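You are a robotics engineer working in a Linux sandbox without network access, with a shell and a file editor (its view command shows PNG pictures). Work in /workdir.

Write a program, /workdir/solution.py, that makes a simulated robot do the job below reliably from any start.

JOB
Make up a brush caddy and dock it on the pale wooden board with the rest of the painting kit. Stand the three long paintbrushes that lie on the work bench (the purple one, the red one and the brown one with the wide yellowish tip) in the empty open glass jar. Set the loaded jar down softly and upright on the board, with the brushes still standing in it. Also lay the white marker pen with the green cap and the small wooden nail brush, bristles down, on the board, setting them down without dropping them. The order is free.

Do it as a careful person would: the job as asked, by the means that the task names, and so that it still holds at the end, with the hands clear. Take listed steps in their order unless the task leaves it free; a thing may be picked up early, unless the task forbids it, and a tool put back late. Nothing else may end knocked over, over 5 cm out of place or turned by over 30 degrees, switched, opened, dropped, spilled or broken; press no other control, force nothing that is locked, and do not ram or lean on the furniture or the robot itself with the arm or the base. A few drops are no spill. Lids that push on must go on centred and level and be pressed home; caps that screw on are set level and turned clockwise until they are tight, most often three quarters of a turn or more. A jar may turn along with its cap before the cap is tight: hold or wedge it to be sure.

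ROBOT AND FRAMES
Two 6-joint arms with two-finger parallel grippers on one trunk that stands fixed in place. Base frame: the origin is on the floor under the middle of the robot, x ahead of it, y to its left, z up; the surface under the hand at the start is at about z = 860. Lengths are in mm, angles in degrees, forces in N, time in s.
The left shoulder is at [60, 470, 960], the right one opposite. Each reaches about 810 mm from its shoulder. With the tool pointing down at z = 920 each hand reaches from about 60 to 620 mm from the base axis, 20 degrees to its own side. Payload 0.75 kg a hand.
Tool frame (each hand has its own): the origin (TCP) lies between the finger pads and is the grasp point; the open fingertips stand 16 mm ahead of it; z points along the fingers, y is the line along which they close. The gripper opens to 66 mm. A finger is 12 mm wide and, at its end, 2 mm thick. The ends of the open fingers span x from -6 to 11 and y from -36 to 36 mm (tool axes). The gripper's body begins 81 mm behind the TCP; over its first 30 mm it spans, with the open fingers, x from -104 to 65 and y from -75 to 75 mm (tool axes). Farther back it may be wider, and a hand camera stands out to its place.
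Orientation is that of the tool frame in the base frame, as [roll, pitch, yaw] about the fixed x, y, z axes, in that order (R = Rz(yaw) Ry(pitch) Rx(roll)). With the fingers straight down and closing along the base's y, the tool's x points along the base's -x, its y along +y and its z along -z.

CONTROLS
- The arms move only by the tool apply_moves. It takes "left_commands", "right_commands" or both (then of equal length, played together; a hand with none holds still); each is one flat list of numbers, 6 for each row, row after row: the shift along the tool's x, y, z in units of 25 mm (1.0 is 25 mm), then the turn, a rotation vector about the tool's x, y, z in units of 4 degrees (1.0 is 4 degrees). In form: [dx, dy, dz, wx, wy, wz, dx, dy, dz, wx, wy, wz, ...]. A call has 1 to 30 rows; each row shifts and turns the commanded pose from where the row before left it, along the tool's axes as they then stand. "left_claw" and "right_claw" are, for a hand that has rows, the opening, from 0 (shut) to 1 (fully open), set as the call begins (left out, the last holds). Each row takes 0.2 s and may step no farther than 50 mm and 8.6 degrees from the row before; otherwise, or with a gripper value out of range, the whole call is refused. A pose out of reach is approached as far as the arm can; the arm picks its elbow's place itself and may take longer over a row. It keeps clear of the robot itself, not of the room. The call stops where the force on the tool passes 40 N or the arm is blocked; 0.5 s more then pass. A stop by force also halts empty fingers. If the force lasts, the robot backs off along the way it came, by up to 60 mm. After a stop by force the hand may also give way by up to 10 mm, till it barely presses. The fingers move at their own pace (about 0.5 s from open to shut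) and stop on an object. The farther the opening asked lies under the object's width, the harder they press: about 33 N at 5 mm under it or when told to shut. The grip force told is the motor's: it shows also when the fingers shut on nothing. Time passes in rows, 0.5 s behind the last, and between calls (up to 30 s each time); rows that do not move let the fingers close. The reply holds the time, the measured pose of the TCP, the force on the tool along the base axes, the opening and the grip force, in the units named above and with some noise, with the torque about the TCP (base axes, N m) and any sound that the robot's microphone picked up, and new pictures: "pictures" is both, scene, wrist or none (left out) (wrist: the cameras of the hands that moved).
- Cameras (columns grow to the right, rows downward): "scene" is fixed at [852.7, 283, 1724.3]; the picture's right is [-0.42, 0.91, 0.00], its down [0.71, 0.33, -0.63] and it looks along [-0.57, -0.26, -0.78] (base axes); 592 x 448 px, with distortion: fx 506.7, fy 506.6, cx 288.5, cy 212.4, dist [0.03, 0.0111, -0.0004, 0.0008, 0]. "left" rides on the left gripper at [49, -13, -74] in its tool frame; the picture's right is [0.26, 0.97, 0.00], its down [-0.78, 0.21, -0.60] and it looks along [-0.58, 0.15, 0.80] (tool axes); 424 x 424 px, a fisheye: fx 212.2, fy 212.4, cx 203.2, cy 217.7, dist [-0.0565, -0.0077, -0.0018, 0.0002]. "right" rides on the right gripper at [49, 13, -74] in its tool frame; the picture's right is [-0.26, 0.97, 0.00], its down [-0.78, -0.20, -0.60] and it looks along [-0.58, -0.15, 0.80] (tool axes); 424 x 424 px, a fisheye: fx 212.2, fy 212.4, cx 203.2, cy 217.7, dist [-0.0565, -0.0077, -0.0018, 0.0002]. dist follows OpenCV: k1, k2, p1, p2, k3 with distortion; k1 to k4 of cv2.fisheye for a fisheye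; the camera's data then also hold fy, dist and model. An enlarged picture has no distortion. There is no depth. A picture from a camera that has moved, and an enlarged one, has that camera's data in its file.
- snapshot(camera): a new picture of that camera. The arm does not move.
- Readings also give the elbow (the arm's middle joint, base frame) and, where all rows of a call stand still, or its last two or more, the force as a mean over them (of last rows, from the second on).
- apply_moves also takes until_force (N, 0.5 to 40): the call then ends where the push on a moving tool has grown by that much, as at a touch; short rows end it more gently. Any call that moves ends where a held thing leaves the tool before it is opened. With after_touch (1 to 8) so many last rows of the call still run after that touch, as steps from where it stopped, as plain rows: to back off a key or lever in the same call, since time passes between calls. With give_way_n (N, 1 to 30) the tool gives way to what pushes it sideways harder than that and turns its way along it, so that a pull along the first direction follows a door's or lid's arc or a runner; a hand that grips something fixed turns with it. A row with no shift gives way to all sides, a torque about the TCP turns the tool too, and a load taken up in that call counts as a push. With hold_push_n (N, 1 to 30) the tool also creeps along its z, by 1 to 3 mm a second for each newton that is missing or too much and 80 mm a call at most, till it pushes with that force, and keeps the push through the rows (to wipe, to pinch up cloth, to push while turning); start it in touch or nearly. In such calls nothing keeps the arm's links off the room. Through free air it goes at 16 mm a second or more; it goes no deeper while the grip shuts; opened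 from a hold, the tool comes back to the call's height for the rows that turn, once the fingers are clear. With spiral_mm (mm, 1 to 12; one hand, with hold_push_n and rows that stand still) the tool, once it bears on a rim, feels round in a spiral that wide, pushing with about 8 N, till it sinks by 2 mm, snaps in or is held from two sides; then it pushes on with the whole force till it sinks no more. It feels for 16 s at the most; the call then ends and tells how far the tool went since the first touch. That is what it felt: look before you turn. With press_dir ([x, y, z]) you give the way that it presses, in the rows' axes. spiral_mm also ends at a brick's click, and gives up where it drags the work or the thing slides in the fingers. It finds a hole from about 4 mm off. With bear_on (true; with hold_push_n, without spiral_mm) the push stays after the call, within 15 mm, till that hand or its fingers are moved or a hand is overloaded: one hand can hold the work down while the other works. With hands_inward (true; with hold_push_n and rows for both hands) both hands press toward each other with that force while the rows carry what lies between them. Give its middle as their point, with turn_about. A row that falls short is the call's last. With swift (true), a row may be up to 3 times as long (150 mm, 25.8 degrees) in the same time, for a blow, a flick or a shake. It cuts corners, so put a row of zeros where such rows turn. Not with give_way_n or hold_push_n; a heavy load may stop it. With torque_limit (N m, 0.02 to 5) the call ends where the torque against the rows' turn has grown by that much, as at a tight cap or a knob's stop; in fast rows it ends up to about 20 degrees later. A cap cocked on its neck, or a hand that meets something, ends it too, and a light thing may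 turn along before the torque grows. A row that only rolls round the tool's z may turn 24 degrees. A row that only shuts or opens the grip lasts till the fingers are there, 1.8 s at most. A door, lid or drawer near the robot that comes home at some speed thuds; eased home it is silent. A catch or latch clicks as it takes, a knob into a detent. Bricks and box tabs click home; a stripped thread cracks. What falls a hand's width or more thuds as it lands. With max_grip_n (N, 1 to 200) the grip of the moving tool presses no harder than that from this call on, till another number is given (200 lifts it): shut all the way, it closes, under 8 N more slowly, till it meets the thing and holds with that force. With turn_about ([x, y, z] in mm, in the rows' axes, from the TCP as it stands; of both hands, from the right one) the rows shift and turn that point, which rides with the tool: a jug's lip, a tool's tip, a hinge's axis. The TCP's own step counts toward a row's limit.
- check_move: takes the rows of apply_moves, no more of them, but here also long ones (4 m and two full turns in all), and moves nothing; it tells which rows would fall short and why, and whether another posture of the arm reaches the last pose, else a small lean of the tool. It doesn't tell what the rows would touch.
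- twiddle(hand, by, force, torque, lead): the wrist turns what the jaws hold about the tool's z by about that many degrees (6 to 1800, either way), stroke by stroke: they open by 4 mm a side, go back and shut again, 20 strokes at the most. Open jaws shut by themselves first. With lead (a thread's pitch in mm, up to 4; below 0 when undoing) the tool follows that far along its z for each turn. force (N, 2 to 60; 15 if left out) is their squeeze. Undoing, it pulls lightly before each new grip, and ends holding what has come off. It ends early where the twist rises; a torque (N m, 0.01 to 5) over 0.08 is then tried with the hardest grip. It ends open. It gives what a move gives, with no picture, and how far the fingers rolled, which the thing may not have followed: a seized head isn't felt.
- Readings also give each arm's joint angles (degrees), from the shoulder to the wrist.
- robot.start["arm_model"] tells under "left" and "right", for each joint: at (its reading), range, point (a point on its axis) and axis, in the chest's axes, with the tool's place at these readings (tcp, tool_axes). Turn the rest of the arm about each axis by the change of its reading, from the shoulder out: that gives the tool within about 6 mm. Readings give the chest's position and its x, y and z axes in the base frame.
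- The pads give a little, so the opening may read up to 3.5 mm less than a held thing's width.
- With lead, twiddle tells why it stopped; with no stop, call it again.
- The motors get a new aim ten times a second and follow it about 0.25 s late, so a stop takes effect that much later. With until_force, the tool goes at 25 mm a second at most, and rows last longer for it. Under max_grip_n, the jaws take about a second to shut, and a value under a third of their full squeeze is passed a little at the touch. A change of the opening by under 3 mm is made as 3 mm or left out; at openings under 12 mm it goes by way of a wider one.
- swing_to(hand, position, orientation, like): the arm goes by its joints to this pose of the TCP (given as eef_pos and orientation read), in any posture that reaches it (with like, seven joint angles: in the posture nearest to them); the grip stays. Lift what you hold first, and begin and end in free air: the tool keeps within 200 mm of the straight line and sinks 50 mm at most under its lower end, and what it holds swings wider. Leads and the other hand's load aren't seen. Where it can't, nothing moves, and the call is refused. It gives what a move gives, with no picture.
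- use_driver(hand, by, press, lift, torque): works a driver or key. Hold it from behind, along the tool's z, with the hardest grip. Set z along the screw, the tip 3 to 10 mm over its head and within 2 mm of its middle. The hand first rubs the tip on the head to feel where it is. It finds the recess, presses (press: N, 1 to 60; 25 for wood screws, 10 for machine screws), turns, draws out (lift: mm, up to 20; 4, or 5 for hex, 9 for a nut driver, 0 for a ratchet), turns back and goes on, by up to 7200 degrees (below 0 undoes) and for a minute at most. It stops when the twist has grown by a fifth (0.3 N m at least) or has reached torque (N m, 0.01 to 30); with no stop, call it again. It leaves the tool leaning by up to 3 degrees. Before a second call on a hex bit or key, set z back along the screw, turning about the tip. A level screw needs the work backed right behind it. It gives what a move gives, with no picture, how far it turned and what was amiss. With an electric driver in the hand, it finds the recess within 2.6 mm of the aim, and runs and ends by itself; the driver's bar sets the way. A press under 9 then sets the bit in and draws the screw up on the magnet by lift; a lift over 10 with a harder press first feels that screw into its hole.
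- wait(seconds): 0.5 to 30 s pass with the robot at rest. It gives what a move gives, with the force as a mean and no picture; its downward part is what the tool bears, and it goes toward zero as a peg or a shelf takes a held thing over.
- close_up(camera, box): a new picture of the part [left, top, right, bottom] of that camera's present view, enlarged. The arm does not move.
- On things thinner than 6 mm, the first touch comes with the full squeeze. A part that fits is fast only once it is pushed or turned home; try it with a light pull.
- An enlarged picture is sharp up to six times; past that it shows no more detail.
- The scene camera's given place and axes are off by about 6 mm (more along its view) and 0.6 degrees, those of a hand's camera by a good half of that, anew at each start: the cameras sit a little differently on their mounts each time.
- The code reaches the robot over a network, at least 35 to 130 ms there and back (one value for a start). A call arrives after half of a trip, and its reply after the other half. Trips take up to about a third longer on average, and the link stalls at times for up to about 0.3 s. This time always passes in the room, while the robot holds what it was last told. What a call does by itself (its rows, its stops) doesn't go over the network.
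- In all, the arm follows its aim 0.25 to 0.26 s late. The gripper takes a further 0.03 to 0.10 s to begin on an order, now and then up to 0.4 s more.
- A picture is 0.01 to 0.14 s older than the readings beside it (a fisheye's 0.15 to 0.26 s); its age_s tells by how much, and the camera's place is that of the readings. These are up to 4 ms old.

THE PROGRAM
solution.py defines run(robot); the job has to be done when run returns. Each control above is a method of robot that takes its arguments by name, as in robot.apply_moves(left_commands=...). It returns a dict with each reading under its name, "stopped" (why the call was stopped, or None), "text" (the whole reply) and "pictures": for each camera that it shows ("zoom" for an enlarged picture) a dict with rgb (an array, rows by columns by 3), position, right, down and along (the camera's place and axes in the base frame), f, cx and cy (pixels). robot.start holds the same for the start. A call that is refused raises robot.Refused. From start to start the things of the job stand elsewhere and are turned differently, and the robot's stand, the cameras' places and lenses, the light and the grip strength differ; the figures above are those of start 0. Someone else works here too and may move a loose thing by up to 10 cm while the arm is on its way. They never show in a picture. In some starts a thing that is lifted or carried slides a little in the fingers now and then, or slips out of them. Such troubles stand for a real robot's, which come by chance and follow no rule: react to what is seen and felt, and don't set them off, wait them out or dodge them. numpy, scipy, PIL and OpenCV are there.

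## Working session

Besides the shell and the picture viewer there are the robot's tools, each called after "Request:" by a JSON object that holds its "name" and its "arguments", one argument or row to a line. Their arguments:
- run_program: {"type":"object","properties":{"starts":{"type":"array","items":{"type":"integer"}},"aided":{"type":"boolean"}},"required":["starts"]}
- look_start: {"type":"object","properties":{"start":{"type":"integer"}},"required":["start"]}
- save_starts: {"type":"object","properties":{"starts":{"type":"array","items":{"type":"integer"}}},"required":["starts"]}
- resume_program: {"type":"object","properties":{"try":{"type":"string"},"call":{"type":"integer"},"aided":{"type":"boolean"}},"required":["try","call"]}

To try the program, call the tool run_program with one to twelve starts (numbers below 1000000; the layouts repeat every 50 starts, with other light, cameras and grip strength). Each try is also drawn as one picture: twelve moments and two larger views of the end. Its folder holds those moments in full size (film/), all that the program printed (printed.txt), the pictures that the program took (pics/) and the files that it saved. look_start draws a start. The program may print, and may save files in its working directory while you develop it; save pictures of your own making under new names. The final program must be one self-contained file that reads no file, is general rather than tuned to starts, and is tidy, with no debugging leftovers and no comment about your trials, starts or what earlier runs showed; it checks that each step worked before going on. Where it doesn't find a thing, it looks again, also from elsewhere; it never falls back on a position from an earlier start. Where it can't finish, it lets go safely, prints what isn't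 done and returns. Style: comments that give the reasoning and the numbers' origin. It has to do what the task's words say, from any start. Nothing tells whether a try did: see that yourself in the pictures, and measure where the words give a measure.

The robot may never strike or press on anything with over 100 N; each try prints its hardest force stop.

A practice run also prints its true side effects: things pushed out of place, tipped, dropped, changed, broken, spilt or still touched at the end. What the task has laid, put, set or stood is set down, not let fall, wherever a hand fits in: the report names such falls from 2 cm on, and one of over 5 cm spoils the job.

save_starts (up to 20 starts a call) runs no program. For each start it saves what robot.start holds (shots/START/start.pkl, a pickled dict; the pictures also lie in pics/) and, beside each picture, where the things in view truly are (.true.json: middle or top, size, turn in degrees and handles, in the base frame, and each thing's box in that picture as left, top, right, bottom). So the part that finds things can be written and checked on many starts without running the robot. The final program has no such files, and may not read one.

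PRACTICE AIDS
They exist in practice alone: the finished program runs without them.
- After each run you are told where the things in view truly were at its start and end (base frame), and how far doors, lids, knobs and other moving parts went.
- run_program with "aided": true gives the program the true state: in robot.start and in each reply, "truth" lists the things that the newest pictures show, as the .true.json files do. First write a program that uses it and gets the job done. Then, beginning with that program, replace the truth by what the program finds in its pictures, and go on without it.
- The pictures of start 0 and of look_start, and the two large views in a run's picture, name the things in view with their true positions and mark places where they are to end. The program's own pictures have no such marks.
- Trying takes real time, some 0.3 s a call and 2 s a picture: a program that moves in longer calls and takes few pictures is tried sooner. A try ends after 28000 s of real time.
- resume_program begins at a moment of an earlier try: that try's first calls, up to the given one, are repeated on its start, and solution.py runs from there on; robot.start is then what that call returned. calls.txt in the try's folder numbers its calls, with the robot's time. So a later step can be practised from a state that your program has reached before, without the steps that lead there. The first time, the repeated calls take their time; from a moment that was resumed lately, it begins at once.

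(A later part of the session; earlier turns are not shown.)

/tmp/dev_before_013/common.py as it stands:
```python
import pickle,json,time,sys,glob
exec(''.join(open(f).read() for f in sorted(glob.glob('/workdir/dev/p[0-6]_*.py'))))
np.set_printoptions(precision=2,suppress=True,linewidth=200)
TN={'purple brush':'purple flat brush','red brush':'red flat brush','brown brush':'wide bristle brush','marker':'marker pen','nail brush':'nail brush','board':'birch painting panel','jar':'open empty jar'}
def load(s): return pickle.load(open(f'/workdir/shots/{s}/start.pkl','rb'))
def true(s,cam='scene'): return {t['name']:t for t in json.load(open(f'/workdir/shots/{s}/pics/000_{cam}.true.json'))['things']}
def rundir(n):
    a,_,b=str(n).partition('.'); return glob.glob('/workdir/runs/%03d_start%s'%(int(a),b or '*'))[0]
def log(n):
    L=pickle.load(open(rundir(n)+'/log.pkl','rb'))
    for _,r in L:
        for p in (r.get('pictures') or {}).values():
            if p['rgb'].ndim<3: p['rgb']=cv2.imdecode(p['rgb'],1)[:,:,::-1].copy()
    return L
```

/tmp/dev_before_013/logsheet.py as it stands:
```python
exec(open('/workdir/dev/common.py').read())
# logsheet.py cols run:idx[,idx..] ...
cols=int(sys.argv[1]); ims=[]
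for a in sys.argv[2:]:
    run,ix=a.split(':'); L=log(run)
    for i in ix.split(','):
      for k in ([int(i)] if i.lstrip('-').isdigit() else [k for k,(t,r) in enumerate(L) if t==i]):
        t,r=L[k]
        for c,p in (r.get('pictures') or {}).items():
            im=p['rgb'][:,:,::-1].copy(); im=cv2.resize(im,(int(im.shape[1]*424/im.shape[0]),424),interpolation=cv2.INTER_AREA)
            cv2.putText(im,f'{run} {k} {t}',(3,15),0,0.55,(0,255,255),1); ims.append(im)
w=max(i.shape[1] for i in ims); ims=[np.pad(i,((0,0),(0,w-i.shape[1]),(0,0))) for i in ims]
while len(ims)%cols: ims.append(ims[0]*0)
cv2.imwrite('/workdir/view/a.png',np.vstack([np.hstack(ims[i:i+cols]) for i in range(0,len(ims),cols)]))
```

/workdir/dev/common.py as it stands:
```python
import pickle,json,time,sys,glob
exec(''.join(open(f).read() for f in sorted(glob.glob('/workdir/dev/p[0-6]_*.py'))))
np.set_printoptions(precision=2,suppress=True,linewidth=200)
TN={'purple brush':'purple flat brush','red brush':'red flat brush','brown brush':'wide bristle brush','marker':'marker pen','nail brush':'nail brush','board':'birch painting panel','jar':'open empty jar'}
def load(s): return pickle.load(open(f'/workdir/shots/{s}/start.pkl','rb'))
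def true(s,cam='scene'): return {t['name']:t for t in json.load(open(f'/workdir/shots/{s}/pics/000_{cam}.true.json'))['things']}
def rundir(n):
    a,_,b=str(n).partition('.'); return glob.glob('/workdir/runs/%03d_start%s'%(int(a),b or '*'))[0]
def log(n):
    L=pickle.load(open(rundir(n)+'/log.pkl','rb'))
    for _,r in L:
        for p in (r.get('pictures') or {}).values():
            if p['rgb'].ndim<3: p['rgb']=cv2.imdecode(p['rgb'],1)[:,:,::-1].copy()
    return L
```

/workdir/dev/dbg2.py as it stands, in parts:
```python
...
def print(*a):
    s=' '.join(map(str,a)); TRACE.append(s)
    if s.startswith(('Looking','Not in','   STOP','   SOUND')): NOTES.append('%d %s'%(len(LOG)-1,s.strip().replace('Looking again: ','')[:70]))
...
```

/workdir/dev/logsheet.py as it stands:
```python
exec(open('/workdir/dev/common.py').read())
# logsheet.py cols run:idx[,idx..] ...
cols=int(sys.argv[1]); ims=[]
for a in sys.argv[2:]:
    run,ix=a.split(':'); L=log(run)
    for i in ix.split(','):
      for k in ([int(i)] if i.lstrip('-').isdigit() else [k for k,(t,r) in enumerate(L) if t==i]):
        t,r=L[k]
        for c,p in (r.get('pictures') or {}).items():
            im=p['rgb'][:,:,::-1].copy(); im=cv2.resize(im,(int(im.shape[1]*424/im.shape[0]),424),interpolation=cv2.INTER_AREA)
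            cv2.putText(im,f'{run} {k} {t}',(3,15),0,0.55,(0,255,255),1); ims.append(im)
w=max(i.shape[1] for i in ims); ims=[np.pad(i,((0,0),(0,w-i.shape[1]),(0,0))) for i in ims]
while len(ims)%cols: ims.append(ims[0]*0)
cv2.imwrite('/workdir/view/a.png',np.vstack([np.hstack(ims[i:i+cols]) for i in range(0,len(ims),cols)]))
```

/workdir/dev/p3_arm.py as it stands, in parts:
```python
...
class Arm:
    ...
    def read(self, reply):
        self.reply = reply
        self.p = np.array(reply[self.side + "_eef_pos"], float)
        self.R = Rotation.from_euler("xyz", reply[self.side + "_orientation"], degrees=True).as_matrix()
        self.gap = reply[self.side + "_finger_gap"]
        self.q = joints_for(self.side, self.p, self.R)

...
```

Request:
{"name": "run_program", "arguments": {
  "starts": [1,6,10,11,2,17],
  "aided": true
}}

```text
start 1: the program ran to its end; ended at 1046 s after 606 calls; force stops 6, the hardest at 40 N; side effects: brush red on the floor; brush wide on the floor; catch jar broken; picture: runs/014_start1/film.png
truly, at the start (base frame, mm): purple flat brush middle [452.0, 245.0, 865.0], turned 85.0 degrees; open empty jar middle [540.0, -60.0, 903.0], turned -56.0 degrees; red flat brush middle [382.0, 264.0, 865.0], turned 86.0 degrees; wide bristle brush middle [463.0, -273.0, 865.0], turned 92.0 degrees; birch painting panel middle [378.0, 19.0, 869.0], turned 0.0 degrees; marker pen middle [332.0, 220.0, 869.0], turned -82.0 degrees; nail brush middle [341.0, -208.0, 877.0], turned -148.0 degrees
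truly, at the end (base frame, mm): purple flat brush middle [451.0, 248.0, 865.0], turned 81.0 degrees; open empty jar middle [8161.0, -12142.0, -59995.0], turned -107.0 degrees; red flat brush middle [187.0, 594.0, 13.0], turned -62.0 degrees; wide bristle brush middle [130.0, 551.0, 5.0], turned 21.0 degrees; birch painting panel middle [378.0, 14.0, 869.0], turned 1.0 degrees; marker pen middle [371.0, 39.0, 886.0], turned -3.0 degrees; nail brush middle [336.0, -6.0, 895.0], turned -141.0 degrees; weighing dish middle [450.0, 540.0, 875.0], turned -90.0 degrees; pestle middle [407.0, 729.0, 954.0], turned -34.0 degrees; mortar middle [436.0, 710.0, 905.0], turned -60.0 degrees; recipe card middle [380.0, -780.0, 860.0], its own corners [[338.0, -719.0, 860.0], [346.0, -846.0, 860.0], [422.0, -841.0, 860.0], [413.0, -714.0, 860.0]], 100% lying open; batch stamp middle [530.0, -720.0, 899.0], turned -90.0 degrees
BAD ['purple brush', 'red brush', 'brown brush', 'marker', 'jar'] calls 607 cpu 107 inset [15, 4, -12258] apart [-1, 30, 30] | ~19 marker pen [ 9 56  0]; ~20 marker pen [ 4 24  0]; 20 the marker is not where it was; 116 the tip of the purple brush does not stay over the jar; 154 the tip of the purple brush does not stay over the jar; ~201 marker pen [-8 -2  0]; 236 the marker cannot be brought to the board; 273 the tip of the purple brush does not stay over the jar; 316 the marker cannot be brought to the board

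start 6: the program ran to its end; ended at 625 s after 381 calls; force stops 0; side effects: none; picture: runs/014_start6/film.png
truly, at the start (base frame, mm): purple flat brush middle [428.0, 353.0, 865.0], turned 95.0 degrees; open empty jar middle [447.0, 108.0, 903.0], turned -108.0 degrees; red flat brush middle [350.0, 270.0, 865.0], turned -90.0 degrees; wide bristle brush middle [466.0, -112.0, 865.0], turned -63.0 degrees; birch painting panel middle [298.0, 34.0, 869.0], turned -80.0 degrees; marker pen middle [302.0, 226.0, 869.0], turned -100.0 degrees; nail brush middle [326.0, -177.0, 877.0], turned -24.0 degrees; batch stamp middle [480.0, -670.0, 899.0], turned -90.0 degrees; recipe card middle [330.0, -730.0, 860.0], its own corners [[288.0, -669.0, 860.0], [297.0, -796.0, 860.0], [372.0, -791.0, 860.0], [363.0, -664.0, 860.0]], 100% lying open; pigment spoon middle [600.0, 275.0, 867.0], turned 5.0 degrees
truly, at the end (base frame, mm): purple flat brush middle [365.0, 22.0, 973.0], turned 69.0 degrees; open empty jar middle [352.0, 2.0, 921.0], turned -83.0 degrees; red flat brush middle [354.0, 23.0, 967.0], turned 73.0 degrees; wide bristle brush middle [371.0, 13.0, 974.0], turned 70.0 degrees; birch painting panel middle [301.0, 33.0, 869.0], turned -80.0 degrees; marker pen middle [261.0, 21.0, 887.0], turned 103.0 degrees; nail brush middle [323.0, -40.0, 895.0], turned 149.0 degrees; weighing dish middle [400.0, 590.0, 875.0], turned -90.0 degrees; recipe card middle [330.0, -730.0, 860.0], its own corners [[288.0, -669.0, 860.0], [297.0, -796.0, 860.0], [372.0, -791.0, 860.0], [363.0, -664.0, 860.0]], 100% lying open; pestle middle [357.0, 779.0, 954.0], turned -34.0 degrees; batch stamp middle [480.0, -670.0, 899.0], turned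 -90.0 degrees; mortar middle [386.0, 760.0, 905.0], turned -60.0 degrees; granite grinding slab middle [615.0, 435.0, 870.0], turned -87.0 degrees
truly, parts that move: right hot plate heat dial turns from 210 (shut) to 0 (open) degrees: 210 at the start, 210 to 210 on the way, 210 at the end
BAD ['marker', 'nail brush', 'jar'] calls 382 cpu 87 inset [11, -25, -12] apart [-4, 30, 1] | 93 the tip of the purple brush does not show; 119 tip at [18. 41.  9.]; 210 tip at [-9.  4.  4.]; ~250 purple fla [ 13 -23   8]; ~250 open empty [  7 -18   7]; 250 jar tilt 19; ~250 red flat b [ 21 -24  -2]; 250 the brown brush is not where it was; ~251 purple fla [-20  16  -5]

start 10: the program ran to its end; ended at 298 s after 189 calls; force stops 0; side effects: none; picture: runs/014_start10/film.png
truly, at the start (base frame, mm): purple flat brush middle [467.0, 246.0, 865.0], turned -91.0 degrees; open empty jar middle [498.0, -40.0, 903.0], turned -166.0 degrees; red flat brush middle [269.0, 285.0, 865.0], turned 104.0 degrees; wide bristle brush middle [477.0, -313.0, 865.0], turned 97.0 degrees; birch painting panel middle [341.0, -89.0, 869.0], turned 88.0 degrees; marker pen middle [394.0, 226.0, 869.0], turned -102.0 degrees; nail brush middle [277.0, -244.0, 877.0], turned 10.0 degrees; red pigment jar middle [632.0, -133.0, 917.0], turned -90.0 degrees; red-stained jar lid middle [597.0, -38.0, 865.0], turned 90.0 degrees; navy jar lid middle [634.0, 81.0, 865.0], turned -90.0 degrees
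truly, at the end (base frame, mm): purple flat brush middle [360.0, -67.0, 976.0], turned -69.0 degrees; open empty jar middle [363.0, -44.0, 921.0], turned -166.0 degrees; red flat brush middle [371.0, -50.0, 972.0], turned -47.0 degrees; wide bristle brush middle [384.0, -50.0, 970.0], turned -7.0 degrees; birch painting panel middle [339.0, -88.0, 869.0], turned 88.0 degrees; marker pen middle [291.0, -90.0, 887.0], turned 85.0 degrees; nail brush middle [353.0, -124.0, 895.0], turned -50.0 degrees; weighing dish middle [400.0, 540.0, 875.0], turned -90.0 degrees; pestle middle [357.0, 729.0, 954.0], turned -34.0 degrees; mortar middle [386.0, 710.0, 905.0], turned -60.0 degrees; porcelain muller middle [535.0, 560.0, 911.0], turned -90.0 degrees; recipe card middle [330.0, -780.0, 860.0], its own corners [[288.0, -719.0, 860.0], [296.0, -846.0, 860.0], [372.0, -841.0, 860.0], [363.0, -714.0, 860.0]], 100% lying open; batch stamp middle [480.0, -720.0, 899.0], turned -90.0 degrees; granite grinding slab middle [615.0, 385.0, 870.0], turned -87.0 degrees
truly, parts that move: right hot plate heat dial turns from 210 (shut) to 0 (open) degrees: 210 at the start, 210 to 210 on the way, 210 at the end
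BAD ['marker'] calls 190 cpu 29 inset [4, 9, 9] apart [15, 26, 12] | 151 tip at [-5. 15.  7.]

start 11: the program ran to its end; ended at 294 s after 181 calls; force stops 0; side effects: none; picture: runs/014_start11/film.png
truly, at the start (base frame, mm): purple flat brush middle [488.0, 199.0, 865.0], turned 77.0 degrees; open empty jar middle [538.0, -27.0, 903.0], turned 66.0 degrees; red flat brush middle [394.0, 253.0, 865.0], turned 96.0 degrees; wide bristle brush middle [536.0, -219.0, 865.0], turned 92.0 degrees; birch painting panel middle [364.0, -118.0, 869.0], turned -99.0 degrees; marker pen middle [321.0, 215.0, 869.0], turned -67.0 degrees; nail brush middle [343.0, -347.0, 877.0], turned 142.0 degrees
truly, at the end (base frame, mm): purple flat brush middle [392.0, -161.0, 973.0], turned -5.0 degrees; open empty jar middle [368.0, -165.0, 921.0], turned 65.0 degrees; red flat brush middle [385.0, -151.0, 971.0], turned -2.0 degrees; wide bristle brush middle [389.0, -173.0, 970.0], turned -9.0 degrees; birch painting panel middle [363.0, -117.0, 869.0], turned -99.0 degrees; marker pen middle [322.0, -89.0, 887.0], turned 81.0 degrees; nail brush middle [382.0, -69.0, 895.0], turned -143.0 degrees; weighing dish middle [450.0, 490.0, 875.0], turned -90.0 degrees; pestle middle [407.0, 679.0, 954.0], turned -34.0 degrees; mortar middle [436.0, 660.0, 905.0], turned -60.0 degrees
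truly, parts that move: right hot plate heat dial turns from 210 (shut) to 0 (open) degrees: 210 at the start, 210 to 210 on the way, 210 at the end; left hot plate heat dial turns from 210 (shut) to 0 (open) degrees: 210 at the start, 210 to 210 on the way, 210 at the end
OK calls 182 cpu 29 inset [1, -2, 10] apart [7, 16, 26] |

start 2: the program ran to its end; ended at 974 s after 469 calls; force stops 0; side effects: none; picture: runs/014_start2/film.png
truly, at the start (base frame, mm): purple flat brush middle [390.0, 170.0, 865.0], turned -90.0 degrees; open empty jar middle [430.0, -33.0, 903.0], turned 177.0 degrees; red flat brush middle [314.0, 240.0, 865.0], turned 107.0 degrees; wide bristle brush middle [446.0, -183.0, 865.0], turned 90.0 degrees; birch painting panel middle [283.0, -49.0, 869.0], turned -104.0 degrees; marker pen middle [259.0, 87.0, 869.0], turned -172.0 degrees; nail brush middle [311.0, -335.0, 877.0], turned 175.0 degrees; red-stained jar lid middle [547.0, -88.0, 865.0], turned 90.0 degrees; red pigment jar middle [582.0, -183.0, 917.0], turned -90.0 degrees; pigment spoon middle [550.0, 175.0, 867.0], turned 5.0 degrees; navy jar lid middle [584.0, 31.0, 865.0], turned -90.0 degrees; violet pigment jar middle [620.0, -108.0, 917.0], turned -90.0 degrees; pencil middle [571.0, -242.0, 863.0], turned 157.0 degrees; lilac tissue middle [549.0, -303.0, 860.0], its own corners [[527.0, -226.0, 860.0], [476.0, -335.0, 860.0], [571.0, -379.0, 860.0], [622.0, -271.0, 860.0]], 100% lying open; white tissue middle [547.0, -324.0, 861.0], its own corners [[518.0, -250.0, 861.0], [477.0, -362.0, 860.0], [575.0, -398.0, 860.0], [616.0, -286.0, 862.0]], 100% lying open
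truly, at the end (base frame, mm): purple flat brush middle [335.0, 0.0, 974.0], turned -5.0 degrees; open empty jar middle [312.0, -4.0, 921.0], turned -179.0 degrees; red flat brush middle [332.0, -9.0, 967.0], turned -7.0 degrees; wide bristle brush middle [329.0, -18.0, 972.0], turned -10.0 degrees; birch painting panel middle [283.0, -48.0, 869.0], turned -104.0 degrees; marker pen middle [259.0, 64.0, 870.0], turned 179.0 degrees; nail brush middle [287.0, -89.0, 895.0], turned -62.0 degrees; weighing dish middle [350.0, 490.0, 875.0], turned -90.0 degrees; porcelain muller middle [485.0, 510.0, 911.0], turned -90.0 degrees; white tissue middle [547.0, -324.0, 861.0], its own corners [[518.0, -250.0, 861.0], [477.0, -362.0, 860.0], [575.0, -398.0, 860.0], [616.0, -286.0, 862.0]], 100% lying open; granite grinding slab middle [565.0, 335.0, 870.0], turned -87.0 degrees; lilac tissue middle [549.0, -303.0, 860.0], its own corners [[527.0, -226.0, 860.0], [476.0, -335.0, 860.0], [571.0, -379.0, 860.0], [622.0, -271.0, 860.0]], 100% lying open; dish of linseed oil middle [595.0, 515.0, 875.0], turned -90.0 degrees; recipe card middle [280.0, -830.0, 860.0], its own corners [[238.0, -769.0, 860.0], [246.0, -896.0, 860.0], [322.0, -891.0, 860.0], [313.0, -764.0, 860.0]], 100% lying open
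truly, parts that move: right hot plate heat dial turns from 210 (shut) to 0 (open) degrees: 210 at the start, 210 to 210 on the way, 210 at the end
BAD ['marker'] calls 470 cpu 146 inset [-52, 8, 7] apart [30, 24, 16] | 195 the marker cannot be brought to the board; 239 the marker cannot be brought to the board; 283 the marker cannot be brought to the board; 327 the marker cannot be brought to the board; 370 touch marker foot 857; 372 the marker cannot be brought to the board; 382 the fingers did not get the marker (opening 0 mm); ~389 open empty [1 9 2]; 389 the brown brush is not where it was

start 17: the program ran to its end; ended at 471 s after 294 calls; force stops 0; side effects: none; picture: runs/014_start17/film.png
truly, at the start (base frame, mm): purple flat brush middle [464.0, 356.0, 865.0], turned -84.0 degrees; open empty jar middle [565.0, 146.0, 903.0], turned 93.0 degrees; red flat brush middle [419.0, 185.0, 865.0], turned -176.0 degrees; wide bristle brush middle [507.0, -86.0, 865.0], turned -95.0 degrees; birch painting panel middle [352.0, 18.0, 869.0], turned -90.0 degrees; marker pen middle [307.0, 322.0, 869.0], turned 103.0 degrees; nail brush middle [375.0, -326.0, 877.0], turned -145.0 degrees
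truly, at the end (base frame, mm): purple flat brush middle [354.0, 63.0, 973.0], turned -11.0 degrees; open empty jar middle [331.0, 66.0, 921.0], turned 153.0 degrees; red flat brush middle [351.0, 74.0, 968.0], turned -7.0 degrees; wide bristle brush middle [349.0, 54.0, 972.0], turned -4.0 degrees; birch painting panel middle [354.0, 17.0, 869.0], turned -91.0 degrees; marker pen middle [158.0, -73.0, 55.0], turned 57.0 degrees; nail brush middle [366.0, -33.0, 895.0], turned 129.0 degrees; weighing dish middle [450.0, 590.0, 875.0], turned -90.0 degrees; recipe card middle [380.0, -730.0, 860.0], its own corners [[338.0, -669.0, 860.0], [346.0, -796.0, 860.0], [422.0, -791.0, 860.0], [413.0, -664.0, 860.0]], 100% lying open; batch stamp middle [530.0, -670.0, 899.0], turned -90.0 degrees; mortar middle [436.0, 760.0, 905.0], turned -60.0 degrees
truly, parts that move: right hot plate heat dial turns from 210 (shut) to 0 (open) degrees: 210 at the start, 210 to 210 on the way, 210 at the end
BAD ['marker'] calls 295 cpu 68 inset [-172, -2, 7] apart [30, 30, 24] | ~178 open empty [ 5 -8  5]; 178 jar tilt 12; ~179 purple fla [30 -2 -8]; ~179 open empty [15 -6  3]; ~179 red flat b [26 -5 -3]; ~179 wide brist [31 -2 -6]; 179 the brown brush is not where it was; ~180 purple fla [-45  17   8]; ~180 open empty [-24   8  -8]
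```

```bash
cd /workdir && cut -c1-200 runs/014_start1/trace.txt | grep -v "inspect.*s-\?0\.[0-3]" | sed -n '11,175p'
```

```text
  18 inspect -> <brown brush [ 471. -260.  860.] y92 s1.02 err [ 8. 13.] 0> 
19 pick   <left marker az180 t0 r0>
   ~19 marker pen by [ 9. 56.  0.] to [341.0, 276.0, 869.0] yaw -82.0 -78.0 tilt 0
  19 scan -> <marker [331.  248.5 860. ] y282 s0.67 err [-10.  -27.5] 0> 
   ~20 marker pen by [ 4. 24.  0.] to [345.0, 300.0, 869.0] yaw -78.0 -78.0 tilt 0
  20 scan -> <marker [356.  223.5 860. ] y282 s0.16 err [ 11.  -76.5] 0> 
Looking again: the marker is not where it was
23 survey 
  25 inspect -> <marker [346.  303.5 860. ] y282 s0.73 err [1.  3.5] 0> 
26 pick   <right nail brush az180 t-10 r0>
  26 scan -> <nail brush [ 337. -200.  860.] y34 s0.94 err [-4.  8.] 2> 
  27 scan -> <nail brush [ 338. -203.  860.] y34 s0.90 err [-3.  5.] 2> 
  31 lift -> None gap 35.2
32 bring_to_board   <right nail brush az180 t-10 r0> <nail brush [ 338. -203.  860.] y34 s0.90 err [-1.  3.] 1> 
  31 roomiest -> 10.79 <nail brush [341.2   6.  878. ] y-138 s0.00 err [  2.2 212. ] 9> 
  36 board_in_place -> True 
  37 fit_held -> <nail brush [346.8   9.9 904.9] y39 s0.62 err [3.8 4.9] -1> <nail brush [341.2   7.5 904.9] y42 s0.00 err [-1.8  2.5] 2>([343.0, 5.0, 921.0], -140.0, 1, [903.0, 938.0])
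38 set_down   <right nail brush az180 t-10 r0> <nail brush [341.2   6.  878. ] y42 s0.00 err [-1.8  1. ] 2> [5.6 2.4 0. ]
  41 touch_down -> True z 911.0 gap 35.2 F [-0.8, -1.4, 6.8] ([338.0, 3.0, 895.0], -140.0, 0, [878.0, 912.0])
45 survey 
  46 inspect -> <nail brush [341.2   6.  878. ] y42 s0.84 err [3.2 3. ] 2> 
47 pick   <right brown brush az180 t15 r0>
  47 scan -> <brown brush [ 458. -265.  860.] y94 s0.73 err [-5.  8.] 2> 
  48 scan -> <brown brush [ 456. -266.  860.] y93 s0.88 err [-7.  7.] 1> 
  51 touch_down -> True z 874.7 gap 34.0 F [1.3, 0.2, 10.5]
   ~52 wide bristle brush by [-4.  1.  0.] to [459.0, -272.0, 865.0] yaw 92.0 93.0 tilt 2
  53 lift -> None gap 9.6
54 stand_in_jar   <right brown brush az180 t15 r0> <brown brush [ 456. -266.  860.] y93 s0.88 err [-3.  6.] 1>
  53 standing -> 0.00 0 
  54 gauging_spot -> [ 422.8 -114.9  860. ] 
  59 touch_down -> True z 979.3 gap 9.6 F [1.0, 1.5, 8.5] ([435.0, -101.0, 960.0], -142.0, 91, [860.0, 1059.0])
  60 gauge -> 1.52 
  65 fit_rim -> <jar [543.5 -54.9 860. ] y0 s0.55 err [3.5 5.1] 0> 
  65 fit_tip -> [-30.8   1.4   0. ] 1.00 
  68 fit_rim -> <jar [543.5 -54.2 860. ] y0 s0.41 err [3.5 5.8] 0> 
  68 fit_tip -> [35.  -9.1  0. ] 0.82 
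  70 fit_rim -> <jar [543.5 -54.9 860. ] y0 s0.48 err [3.5 5.1] 0> 
  70 fit_tip -> [11.2 23.1  0. ] 0.99 
  72 fit_rim -> <jar [543.5 -54.9 860. ] y0 s0.54 err [3.5 5.1] 0> 
  72 fit_tip -> [0.  0.7 0. ] 0.98 
  72 aim_at_jar ->  true tip rel rim [-6.  -2.  13.5]
73 lower_into_jar   
  76 lower_into_jar -> None [([562.0, -63.0, 951.0], -6.0, 60, [862.0, 1040.0]), ([540.0, -60.0, 903.0], -56.0, 0, [860.0, 946.0])]
78 survey 
  79 inspect -> <jar [543.5 -54.2 860. ] y0 s0.52 err [3.5 5.8] 0> 
  80 inspect -> <brown brush [397.5  86.  860. ] y181 s0.96 err [-164.5  149. ] -173> 
81 pick   <left purple brush az180 t0 r0>
  81 scan -> <purple brush [452.  249.5 860. ] y88 s0.85 err [0.  4.5] 3> 
  82 scan -> <purple brush [453.  257.5 860. ] y88 s0.77 err [ 1.  12.5] 3> 
  85 touch_down -> True z 876.9 gap 34.0 F [0.1, -1.0, 7.8]
  87 lift -> None gap 8.0
88 stand_in_jar   <left purple brush az180 t0 r0> <purple brush [453.  257.5 860. ] y88 s0.77 err [ 2.  12.5] 3>
  87 standing -> 2.51 -20 
  88 gauging_spot -> [603.5  65.8 860. ] 
  93 touch_down -> True z 991.4 gap 8.0 F [2.7, -2.4, 8.2] ([602.0, 53.0, 962.0], -56.0, 84, [859.0, 1066.0])
  94 gauge -> -7.91 
  101 fit_rim -> <jar [543.5 -54.9 860. ] y0 s0.53 err [3.5 5.1] 0> 
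  101 fit_tip -> [-9.8 -7.7  0. ] 1.00 
  104 fit_rim -> <jar [543.5 -54.9 860. ] y0 s0.50 err [3.5 5.1] 0> 
  104 fit_tip -> [ -7. -35.   0.] 0.83 
  106 fit_rim -> <jar [543.5 -54.9 860. ] y0 s0.49 err [3.5 5.1] 0> 
  106 fit_tip -> [ -9.1 -35.    0. ] 0.77 
  108 fit_rim -> <jar [544.2 -53.5 860. ] y0 s0.47 err [4.2 6.5] 0> 
  108 fit_tip -> [-11.2 -35.    0. ] 0.71 
111 set_down   <left purple brush az180 t0 r0> <purple brush [453.  257.5 860. ] y88 s0.77 err [ 1.  10.5] 4>
  114 touch_down -> True z 876.5 gap 8.0 F [-1.1, 0.6, 7.0] ([452.0, 246.0, 866.0], 84.0, 2, [860.0, 872.0])
Looking again: the tip of the purple brush does not stay over the jar
118 survey 
119 pick   <left purple brush az180 t0 r0>
  119 scan -> <purple brush [452.  251.5 860. ] y87 s0.82 err [0.  5.5] 3> 
  120 scan -> <purple brush [453.  259.5 860. ] y87 s0.77 err [ 1.  13.5] 3> 
  123 touch_down -> True z 877.1 gap 34.0 F [2.1, -1.7, 9.7]
  125 lift -> None gap 8.0
126 stand_in_jar   <left purple brush az180 t0 r0> <purple brush [453.  259.5 860. ] y87 s0.77 err [ 3.  12.5] 4>
  125 standing -> 2.51 -20 
  126 gauging_spot -> [603.5  65.8 860. ] 
  131 touch_down -> True z 992.5 gap 8.0 F [2.3, -3.4, 8.7] ([601.0, 52.0, 962.0], -58.0, 84, [859.0, 1066.0])
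  132 gauge -> -9.01 
  138 fit_rim -> <jar [543.5 -54.9 860. ] y0 s0.53 err [3.5 5.1] 0> 
  138 fit_tip -> [-9.1 -5.6  0. ] 1.00 
  141 fit_rim -> <jar [543.5 -54.9 860. ] y0 s0.50 err [3.5 5.1] 0> 
  141 fit_tip -> [ -7. -35.   0.] 0.83 
  143 fit_rim -> <jar [544.2 -53.5 860. ] y0 s0.49 err [4.2 6.5] 0> 
  143 fit_tip -> [ -9.1 -33.6   0. ] 0.78 
  145 fit_rim -> <jar [544.2 -53.5 860. ] y0 s0.48 err [4.2 6.5] 0> 
  145 fit_tip -> [ -9.8 -35.    0. ] 0.72 
148 set_down   <left purple brush az180 t0 r0> <purple brush [453.  259.5 860. ] y87 s0.77 err [ 2.  11.5] 4>
  152 touch_down -> True z 876.4 gap 8.0 F [3.3, -1.6, 8.2] ([452.0, 247.0, 865.0], 83.0, 1, [860.0, 871.0])
Looking again: the tip of the purple brush does not stay over the jar
156 survey 
  156 cost_after_docking -> 11.63 
157 pick   <left red brush az180 t10 r20>
  157 scan -> <red brush [381. 267. 860.] y90 s0.77 err [-1.  3.] 4> 
  158 scan -> <red brush [383. 272. 860.] y90 s0.80 err [1. 8.] 4> 
  160 touch_down -> True z 884.4 gap 33.6 F [4.6, -2.8, 9.5]
  163 touch_down -> True z 881.8 gap 17.2 F [0.6, -0.3, 8.5]
  165 lift -> None gap 8.0
166 stand_in_jar   <left red brush az180 t10 r20> <red brush [383. 272. 860.] y90 s0.80 err [2. 6.] 3>
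  165 standing -> 4.11 -30 
  166 gauging_spot -> [ 423.5 -144.2  860. ] 
  174 touch_down -> True z 990.3 gap 8.0 F [1.9, -8.9, 7.2] ([421.0, -159.0, 956.0], -75.0, 85, [859.0, 1054.0])
  175 gauge -> -4.92 
  183 fit_rim -> <jar [543.5 -54.9 860. ] y0 s0.53 err [3.5 5.1] 0> 
  183 fit_tip -> [-32.2 -14.    0. ] 1.00 
  185 fit_rim -> <jar [543.5 -54.9 860. ] y0 s0.40 err [3.5 5.1] 0> 
  185 fit_tip -> [34.3 14.7  0. ] 0.94 
  189 fit_rim -> <jar [543.5 -54.9 860. ] y0 s0.50 err [3.5 5.1] 0> 
  189 fit_tip -> [-0.7 -2.1  0. ] 0.98 
  189 aim_at_jar ->  true tip rel rim [ 0.5  8.1 17.5]
190 lower_into_jar   
   ~191 wide bristle brush by [-1. -4.  0.] to [561.0, -67.0, 951.0] yaw -6.0 -10.0 tilt 60
  193 lower_into_jar -> None [([561.0, -54.0, 953.0], -24.0, 65, [863.0, 1043.0]), ([561.0, -67.0, 952.0], -11.0, 60, [863.0, 1040.0]), ([540.0, -60.0, 903.0], -56.0, 0, [860.0, 946.0])]
195 survey 
  195 cost_after_docking -> 25.02 
196 pick   <left marker az180 t20 r0>
  196 scan -> <marker [341.  305.5 860. ] y286 s0.72 err [-4.   5.5] 4> 
  197 scan -> <marker [340.  307.5 860. ] y286 s0.70 err [-5.   7.5] 4> 
  200 touch_down -> True z 877.2 gap 42.0 F [1.1, -2.0, 9.8]
   ~201 marker pen by [-8. -2.  0.] to [337.0, 298.0, 869.0] yaw -78.0 -79.0 tilt 1
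  202 lift -> None gap 15.6
203 bring_to_board   <left marker az180 t20 r0> <marker [340.  307.5 860. ] y286 s0.70 err [-1.   9.5] 4> 
  202 roomiest -> 12.41 <marker [374.7  66.8 878. ] y1 s0.00 err [  33.7 -231.2] 79> 
  206 board_in_place -> False 
210 survey 
  210 roomiest -> 12.41 <marker [374.7  66.8 878. ] y1 s0.00 err [  33.7 -232.2] 79> 
  214 board_in_place -> False 
218 survey 
  218 roomiest -> 12.41 <marker [374.7  66.8 878. ] y1 s0.00 err [  33.7 -232.2] 80> 
  222 board_in_place -> False 
226 survey 
230 set_down   <left marker az180 t20 r0> <marker [340.  307.5 860. ] y286 s0.70 err [-2.   9.5] 4>
  234 touch_down -> True z 876.9 gap 15.6 F [4.6, -4.5, 9.2] ([341.0, 298.0, 869.0], -79.0, 2, [860.0, 879.0])
Looking again: the marker cannot be brought to the board
238 survey 
239 pick   <left purple brush az180 t0 r0>
  239 scan -> <purple brush [453.  252.5 860. ] y87 s0.78 err [1.  5.5] 4> 
  240 scan -> <purple brush [453.  255.5 860. ] y87 s0.77 err [1.  8.5] 4> 
  243 touch_down -> True z 877.0 gap 33.6 F [2.7, -1.6, 8.6]
  245 lift -> None gap 8.0
246 stand_in_jar   <left purple brush az180 t0 r0> <purple brush [453.  255.5 860. ] y87 s0.77 err [1.  7.5] 4>
  245 standing -> 2.51 -20 
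  246 gauging_spot -> [603.5  65.8 860. ] 
  251 touch_down -> True z 988.4 gap 8.0 F [-0.3, 1.5, 8.7] ([602.0, 53.0, 962.0], -55.0, 83, [859.0, 1066.0])
  252 gauge -> -4.91 
  258 fit_rim -> <jar [543.5 -54.9 860. ] y0 s0.54 err [3.5 5.1] 0> 
  258 fit_tip -> [-7.7 -4.2  0. ] 1.00 
  261 fit_rim -> <jar [543.5 -54.9 860. ] y0 s0.52 err [3.5 5.1] 0> 
  261 fit_tip -> [ -8.4 -35.    0. ] 0.81 
  263 fit_rim -> <jar [543.5 -54.9 860. ] y0 s0.50 err [3.5 5.1] 0> 
  263 fit_tip -> [ -9.1 -35.    0. ] 0.73 
  265 fit_rim -> <jar [543.5 -54.9 860. ] y0 s0.49 err [3.5 5.1] 0> 
  265 fit_tip -> [ -9.1 -35.    0. ] 0.69 
268 set_down   <left purple brush az180 t0 r0> <purple brush [453.  255.5 860. ] y87 s0.77 err [1.  7.5] 4>
  271 touch_down -> True z 876.7 gap 8.0 F [2.2, -2.0, 7.1] ([452.0, 247.0, 865.0], 83.0, 3, [859.0, 872.0])
Looking again: the tip of the purple brush does not stay over the jar
275 survey 
  275 cost_after_docking -> 25.02 
276 pick   <left marker az180 t20 r0>
  276 scan -> <marker [338.  303.5 860. ] y284 s0.71 err [-3.   4.5] 3> 
  277 scan -> <marker [338.  305.5 860. ] y284 s0.70 err [-3.   6.5] 3> 
  280 touch_down -> True z 877.1 gap 42.0 F [1.6, -3.2, 10.9]
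   ~281 marker pen by [-5. -1.  0.] to [336.0, 298.0, 869.0] yaw -79.0 -79.0 tilt 3
  282 lift -> None gap 15.6
283 bring_to_board   <left marker az180 t20 r0> <marker [338.  305.5 860. ] y284 s0.70 err [-1.   6.5] 3> 
  282 roomiest -> 12.41 <marker [374.7  66.8 878. ] y1 s0.00 err [  35.7 -232.2] 80> 
```

```bash
cd /workdir && cut -c1-200 runs/014_start1/trace.txt | grep -n "STOP\|~\|SOUND\|pick\|Looking" | sed -n '22,70p'; python3 dev/logsheet.py 3 14.1:61,65,68,70,101,104
```

```text
189:319 pick   <left purple brush az180 t0 r0>
209:Looking again: the tip of the purple brush does not stay over the jar
212:358 pick   <left marker az180 t20 r0>
216:   ~363 marker pen by [-7. -1.  0.] to [332.0, 297.0, 869.0] yaw -80.0 -80.0 tilt 9
230:Looking again: the marker cannot be brought to the board
233:401 pick   <left brown brush az180 t0 r20>
238:   ~409 birch painting panel by [  1. -10.   0.] to [379.0, 10.0, 869.0] yaw 0.0 0.0 tilt 0
239:   ~409 nail brush by [  2. -10.   0.] to [340.0, -6.0, 895.0] yaw -140.0 -140.0 tilt 0
240:Looking again: the fingers did not get the brown brush (opening 0 mm)
246:418 pick   <left marker az0 t-10 r0>
259:441 pick   <left purple brush az180 t0 r0>
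291:Looking again: the tip of the purple brush does not stay over the jar
294:506 pick   <left brown brush az180 t0 r20>
296:Looking again: the brown brush is not where it was
298:511 pick   <left purple brush az180 t0 r0>
318:Looking again: the tip of the purple brush does not stay over the jar
321:547 pick   <left brown brush az180 t0 r20>
323:Looking again: the brown brush is not where it was
326:552 pick   <left brown brush az180 t0 r20>
328:Looking again: the brown brush is not where it was
331:557 pick   <left brown brush az180 t0 r20>
333:Looking again: the brown brush is not where it was
335:562 pick_jar   <left jar az150 t-45 r0>
338:   ~569 open empty jar by [4. 4. 0.] to [544.0, -56.0, 903.0] yaw -55.0 -56.0 tilt 1
339:   ~569 red flat brush by [ 5.  3. -1.] to [566.0, -51.0, 952.0] yaw -23.0 -25.0 tilt 64
340:   ~569 wide bristle brush by [4. 2. 0.] to [565.0, -65.0, 952.0] yaw -10.0 -15.0 tilt 59
345:   STOP 582 stopped in row 1 (left hand): the force on the tool passed its limit at 40 N (the readings are from after the stop); the commanded pose is now the measured one
347:   STOP 584 stopped in row 1 (left hand): the force on the tool passed its limit at 40 N (the readings are from after the stop); the commanded pose is now the measured one
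348:Looking again: the left hand was stopped: stopped in row 1 (left hand): the force on the tool passed its limit at 40 N (the readings are from after the stop); the commanded pose is now the measured on
349:   STOP 586 stopped in row 3 (left hand): the force on the tool passed its limit at 40 N (the readings are from after the stop); the commanded pose is now the measured one
350:Looking again: the left hand was stopped: stopped in row 3 (left hand): the force on the tool passed its limit at 40 N (the readings are from after the stop); the commanded pose is now the measured on
351:   STOP 589 stopped in row 1 (left hand): the force on the tool passed its limit at 40 N (the readings are from after the stop); the commanded pose is now the measured one
352:Looking again: the left hand was stopped: stopped in row 1 (left hand): the force on the tool passed its limit at 40 N (the readings are from after the stop); the commanded pose is now the measured on
353:   STOP 590 stopped in row 3 (left hand): the force on the tool passed its limit at 40 N (the readings are from after the stop); the commanded pose is now the measured one
354:Looking again: the left hand was stopped: stopped in row 3 (left hand): the force on the tool passed its limit at 40 N (the readings are from after the stop); the commanded pose is now the measured on
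355:   STOP 592 stopped in row 1 (left hand): the force on the tool passed its limit at 40 N (the readings are from after the stop); the commanded pose is now the measured one
356:Looking again: the left hand was stopped: stopped in row 1 (left hand): the force on the tool passed its limit at 40 N (the readings are from after the stop); the commanded pose is now the measured on
359:   SOUND 595 ['heard: crash, thud, thud, thud, thud']
```

View /workdir/view/a.png

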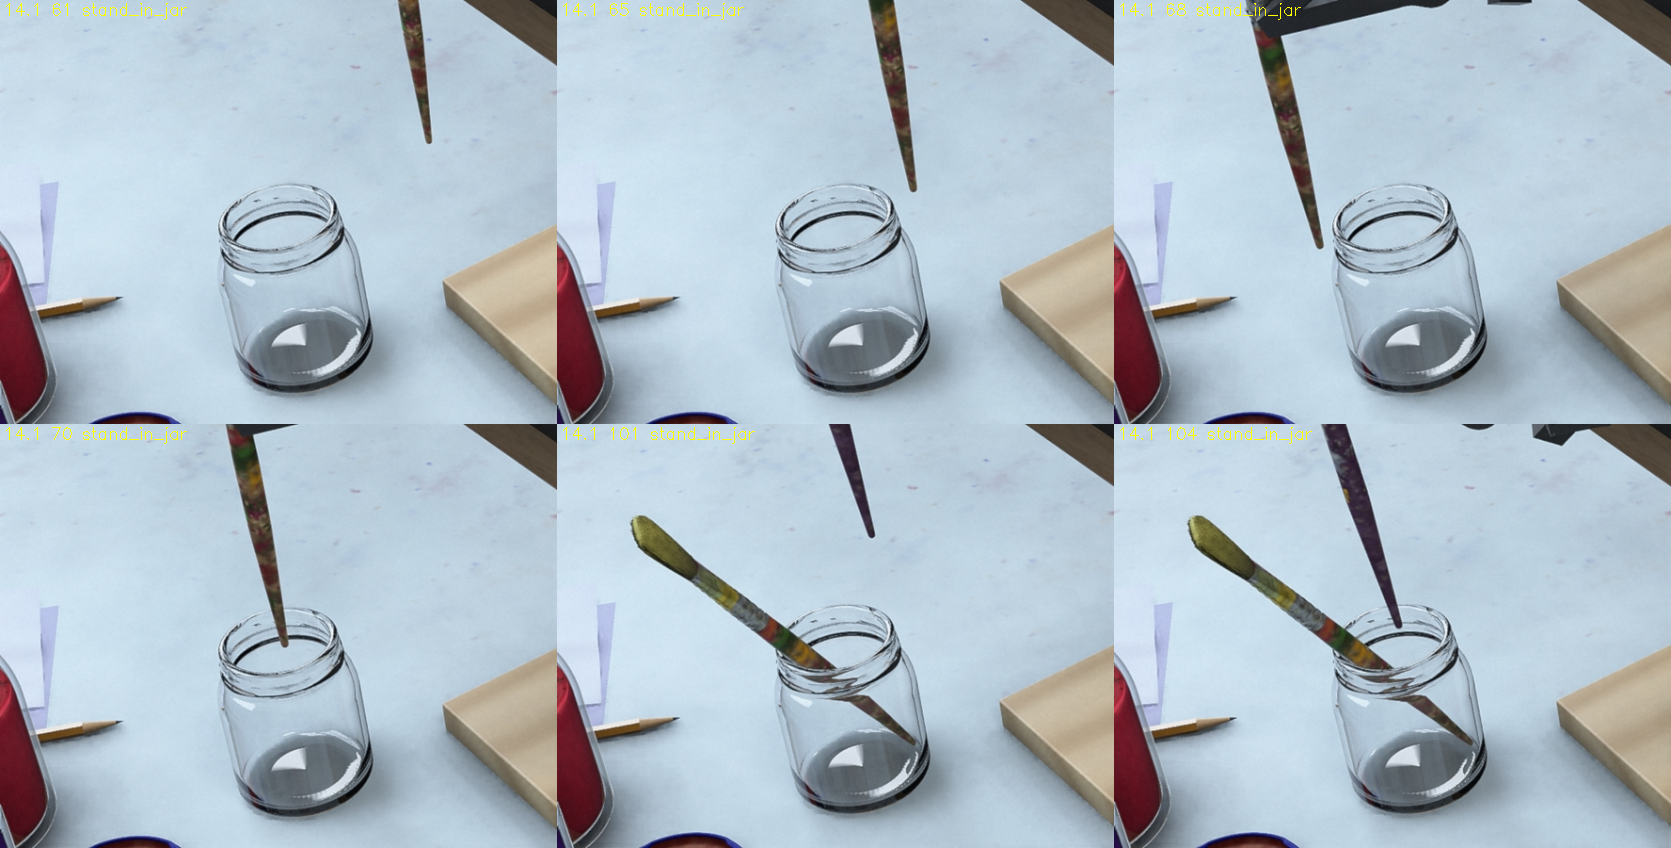

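```bash
cd /workdir && cut -c1-200 runs/014_start1/trace.txt | sed -n '335,372p' | grep -v Looking; cat > /tmp/v3.py <<'EOF'
exec(open('/workdir/dev/common.py').read())
def show(run,a,b,name=None):
    L=log(run)
    for i in range(a,b+1):
        t,r=L[i]; n,k=r['call']
        if n!='apply_moves': continue
        side='left' if 'left_commands' in k else 'right'
        rows=np.array(k[side+'_commands']).reshape(-1,6)
        T={x['name']:x for x in r.get('truth') or []}; b=T.get(TN.get(name))
        print(i,t,side,len(rows),'hp' if 'hold_push_n' in k else '',r[side+'_eef_pos'],np.round(r[side+'_orientation']),np.round(r[side+'_force']),r[side+'_finger_gap'],(r['stopped'] or '')[:16],b and (b['centre'],b['yaw'],b['tilt']))
if __name__=='__main__': show(sys.argv[1],int(sys.argv[2]),int(sys.argv[3]),sys.argv[4] if len(sys.argv)>4 else None)
EOF
python3 /tmp/v3.py 14.1 562 596 jar
```

```text
562 pick_jar   <left jar az150 t-45 r0>
  566 fit_rim -> <jar [543.5 -54.9 860. ] y0 s0.48 err [3.5 5.1] 0> 
  566 fit_fingers -> [-5.6 -7.7  0. ] 0.74 
   ~569 open empty jar by [4. 4. 0.] to [544.0, -56.0, 903.0] yaw -55.0 -56.0 tilt 1
   ~569 red flat brush by [ 5.  3. -1.] to [566.0, -51.0, 952.0] yaw -23.0 -25.0 tilt 64
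   ~569 wide bristle brush by [4. 2. 0.] to [565.0, -65.0, 952.0] yaw -10.0 -15.0 tilt 59
  571 lift -> None gap 54.8
572 bring_to_board   <left jar az150 t-45 r0> <jar [549.1 -47.2 860. ] y0 s0.00 err [5.1 9.8] 0> 
  571 roomiest -> 8.20 <jar [426.8  -8.7 878. ] y1 s0.00 err [-117.2   48.3] 0> 
  577 board_in_place -> False 
   STOP 582 stopped in row 1 (left hand): the force on the tool passed its limit at 40 N (the readings are from after the stop); the commanded pose is now the measured one
584 set_down   <left jar az150 t-45 r0> <jar [549.1 -47.2 860. ] y0 s0.00 err [6.1 7.8] 0>
   STOP 584 stopped in row 1 (left hand): the force on the tool passed its limit at 40 N (the readings are from after the stop); the commanded pose is now the measured one
   STOP 586 stopped in row 3 (left hand): the force on the tool passed its limit at 40 N (the readings are from after the stop); the commanded pose is now the measured one
   STOP 589 stopped in row 1 (left hand): the force on the tool passed its limit at 40 N (the readings are from after the stop); the commanded pose is now the measured one
   STOP 590 stopped in row 3 (left hand): the force on the tool passed its limit at 40 N (the readings are from after the stop); the commanded pose is now the measured one
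   STOP 592 stopped in row 1 (left hand): the force on the tool passed its limit at 40 N (the readings are from after the stop); the commanded pose is now the measured one
594 survey 
595 search  jar
   SOUND 595 ['heard: crash, thud, thud, thud, thud']
  597 inspect -> <jar [413. 534. 860.] y0 s-0.01 err [-7748. 12676.] 0> 
  600 inspect -> <jar [ 437.6 -172.6  860. ] y0 s0.00 err [-7723.4 11969.4] 0> 
  603 inspect -> <jar [443.  505.5 860. ] y0 s-0.02 err [-7718.  12647.5] 0> 
  606 inspect -> <jar [412.8 175.1 860. ] y0 s0.02 err [-7748.2 12317.1] 0> 
Not in place: purple brush, brown brush, jar
END calls 607 cpu 107
    purple brush ([451.0, 248.0, 865.0], 81.0, 1, [859.0, 871.0])
    red brush ([187.0, 594.0, 13.0], -62.0, 42, [4.0, 21.0])
    brown brush ([130.0, 551.0, 5.0], 21.0, 1, [-1.0, 11.0])
    marker ([371.0, 39.0, 886.0], -3.0, 54, [872.0, 900.0])
    nail brush ([336.0, -6.0, 895.0], -141.0, 0, [878.0, 912.0])
    board ([378.0, 14.0, 869.0], 1.0, 0, [860.0, 878.0])
    jar ([8161.0, -12142.0, -59995.0], -107.0, 83, [-60036.0, -59954.0])
563 pick_jar left 3  [158.1, 460.4, 1099.7] [-179.    1.  180.] [ 7. -1.  9.] 34.0  ([540.0, -60.0, 903.0], -56.0, 0)
564 pick_jar left 15  [439.6, 39.7, 973.6] [179.  44. 150.] [-11.  14.  -2.] 34.0  ([540.0, -60.0, 903.0], -56.0, 0)
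565 pick_jar left 4  [491.7, -26.0, 945.2] [180.  45. 150.] [-15.  21.  -2.] 66.0  ([540.0, -60.0, 903.0], -56.0, 0)
567 pick_jar left 4  [513.8, -27.6, 945.4] [180.  45. 150.] [-17.  20.  -2.] 66.0  ([540.0, -60.0, 903.0], -56.0, 0)
568 pick_jar left 6  [543.5, -45.2, 945.3] [180.  45. 150.] [-23.  27.  -4.] 66.0  ([540.0, -60.0, 903.0], -55.0, 0)
569 pick_jar left 4  [545.2, -44.6, 945.3] [-180.   45.  150.] [-9.  9.  0.] 54.8  ([544.0, -56.0, 903.0], -56.0, 1)
570 pick_jar left 3  [545.7, -43.0, 959.5] [180.  45. 150.] [-18.  23.  -8.] 54.8  ([545.0, -54.0, 917.0], -55.0, 1)
571 pick_jar left 1  [544.8, -46.1, 961.8] [-180.   45.  150.] [ 0. -2. -4.] 54.8  ([544.0, -57.0, 920.0], -56.0, 1)
572 bring_to_board left 4  [538.5, -39.6, 996.7] [-179.   45.  150.] [ 14. -17.  -4.] 54.8  ([538.0, -50.0, 955.0], -56.0, 1)
573 bring_to_board left 1  [537.3, -37.6, 1003.4] [-180.   44.  150.] [ -9.  13. -11.] 54.8  ([536.0, -47.0, 961.0], -56.0, 1)
574 bring_to_board left 10  [422.2, -5.3, 997.5] [179.  45. 149.] [ 14. -22.  -0.] 54.8  ([421.0, -18.0, 956.0], -56.0, 1)
575 bring_to_board left 2  [422.0, -6.6, 995.5] [-179.   46.  150.] [ 1. -5.  5.] 54.8  ([420.0, -20.0, 953.0], -56.0, 1)
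576 bring_to_board left 2  [424.0, -4.0, 987.2] [179.  45. 150.] [-9. 19. -4.] 54.8  ([422.0, -17.0, 945.0], -56.0, 1)
578 bring_to_board left 3  [424.1, -4.0, 1009.9] [179.  44. 150.] [  1.   0. -12.] 54.8  ([423.0, -16.0, 968.0], -56.0, 1)
579 bring_to_board left 1  [423.7, -6.5, 1019.3] [-180.   45.  150.] [ 3. -6. -7.] 54.8  ([422.0, -19.0, 978.0], -56.0, 1)
580 bring_to_board left 10  [537.7, -39.3, 1022.1] [-179.   45.  151.] [-22.  26. -10.] 54.8  ([537.0, -49.0, 980.0], -55.0, 1)
581 bring_to_board left 1  [538.5, -37.1, 1009.9] [180.  44. 150.] [ 23. -28.   5.] 54.8  ([538.0, -47.0, 968.0], -55.0, 1)
582 bring_to_board left 1  [538.9, -37.1, 1010.5] [179.  45. 150.] [ 10. -10.   5.] 54.8 stopped in row 1 ([539.0, -47.0, 968.0], -55.0, 1)
583  left 4  [544.1, -44.4, 963.0] [180.  44. 150.] [ 5. -5.  7.] 54.8  ([543.0, -55.0, 921.0], -56.0, 1)
584 set_down left 1  [544.8, -43.5, 953.3] [180.  44. 150.] [ 12. -15.   3.] 54.8 stopped in row 1 ([544.0, -53.0, 911.0], -55.0, 1)
585  left 1  [544.3, -43.4, 969.5] [180.  44. 150.] [-23.  29.  -7.] 54.8  ([543.0, -53.0, 927.0], -55.0, 1)
586  left 15  [533.7, -26.3, 952.5] [179.  41. 151.] [-21.  26.  -8.] 54.8 stopped in row 3 ([532.0, -35.0, 910.0], -54.0, 3)
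587  left 1  [533.8, -28.3, 983.1] [179.  40. 151.] [-21.  27.  -9.] 54.8  ([532.0, -36.0, 940.0], -54.0, 3)
588  left 1  [533.5, -25.7, 984.1] [178.  40. 151.] [  9. -10.  -4.] 54.8  ([532.0, -33.0, 941.0], -54.0, 4)
589  left 1  [533.3, -24.0, 986.4] [178.  40. 151.] [-11.  15.  -5.] 54.8 stopped in row 1 ([532.0, -32.0, 944.0], -54.0, 3)
590  left 13  [518.7, 0.9, 960.5] [177.  35. 152.] [-18.  22.  -7.] 54.4 stopped in row 3 ([520.0, -7.0, 917.0], -55.0, 2)
591  left 1  [520.5, -3.2, 990.6] [177.  35. 152.] [-22.  27.  -9.] 54.4  ([521.0, -10.0, 948.0], -55.0, 2)
592  left 1  [517.3, 1.3, 988.1] [176.  34. 152.] [ 10. -12.   6.] 54.4 stopped in row 1 ([518.0, -5.0, 945.0], -55.0, 2)
593  left 12  [237.2, 452.0, 1098.6] [-179.    0.  180.] [10. -2.  4.] 54.4  ([214.0, 453.0, 1059.0], -33.0, 34)
595 search left 5  [343.5, 360.9, 1087.1] [ 180.   -1. -180.] [-13.   6.  -9.] 66.0  ([8161.0, -12142.0, -59995.0], -107.0, 83)
596 search left 4  [238.2, 448.9, 1102.8] [180.   1. 180.] [10. -2.  8.] 66.0  ([8161.0, -12142.0, -59995.0], -107.0, 83)
```

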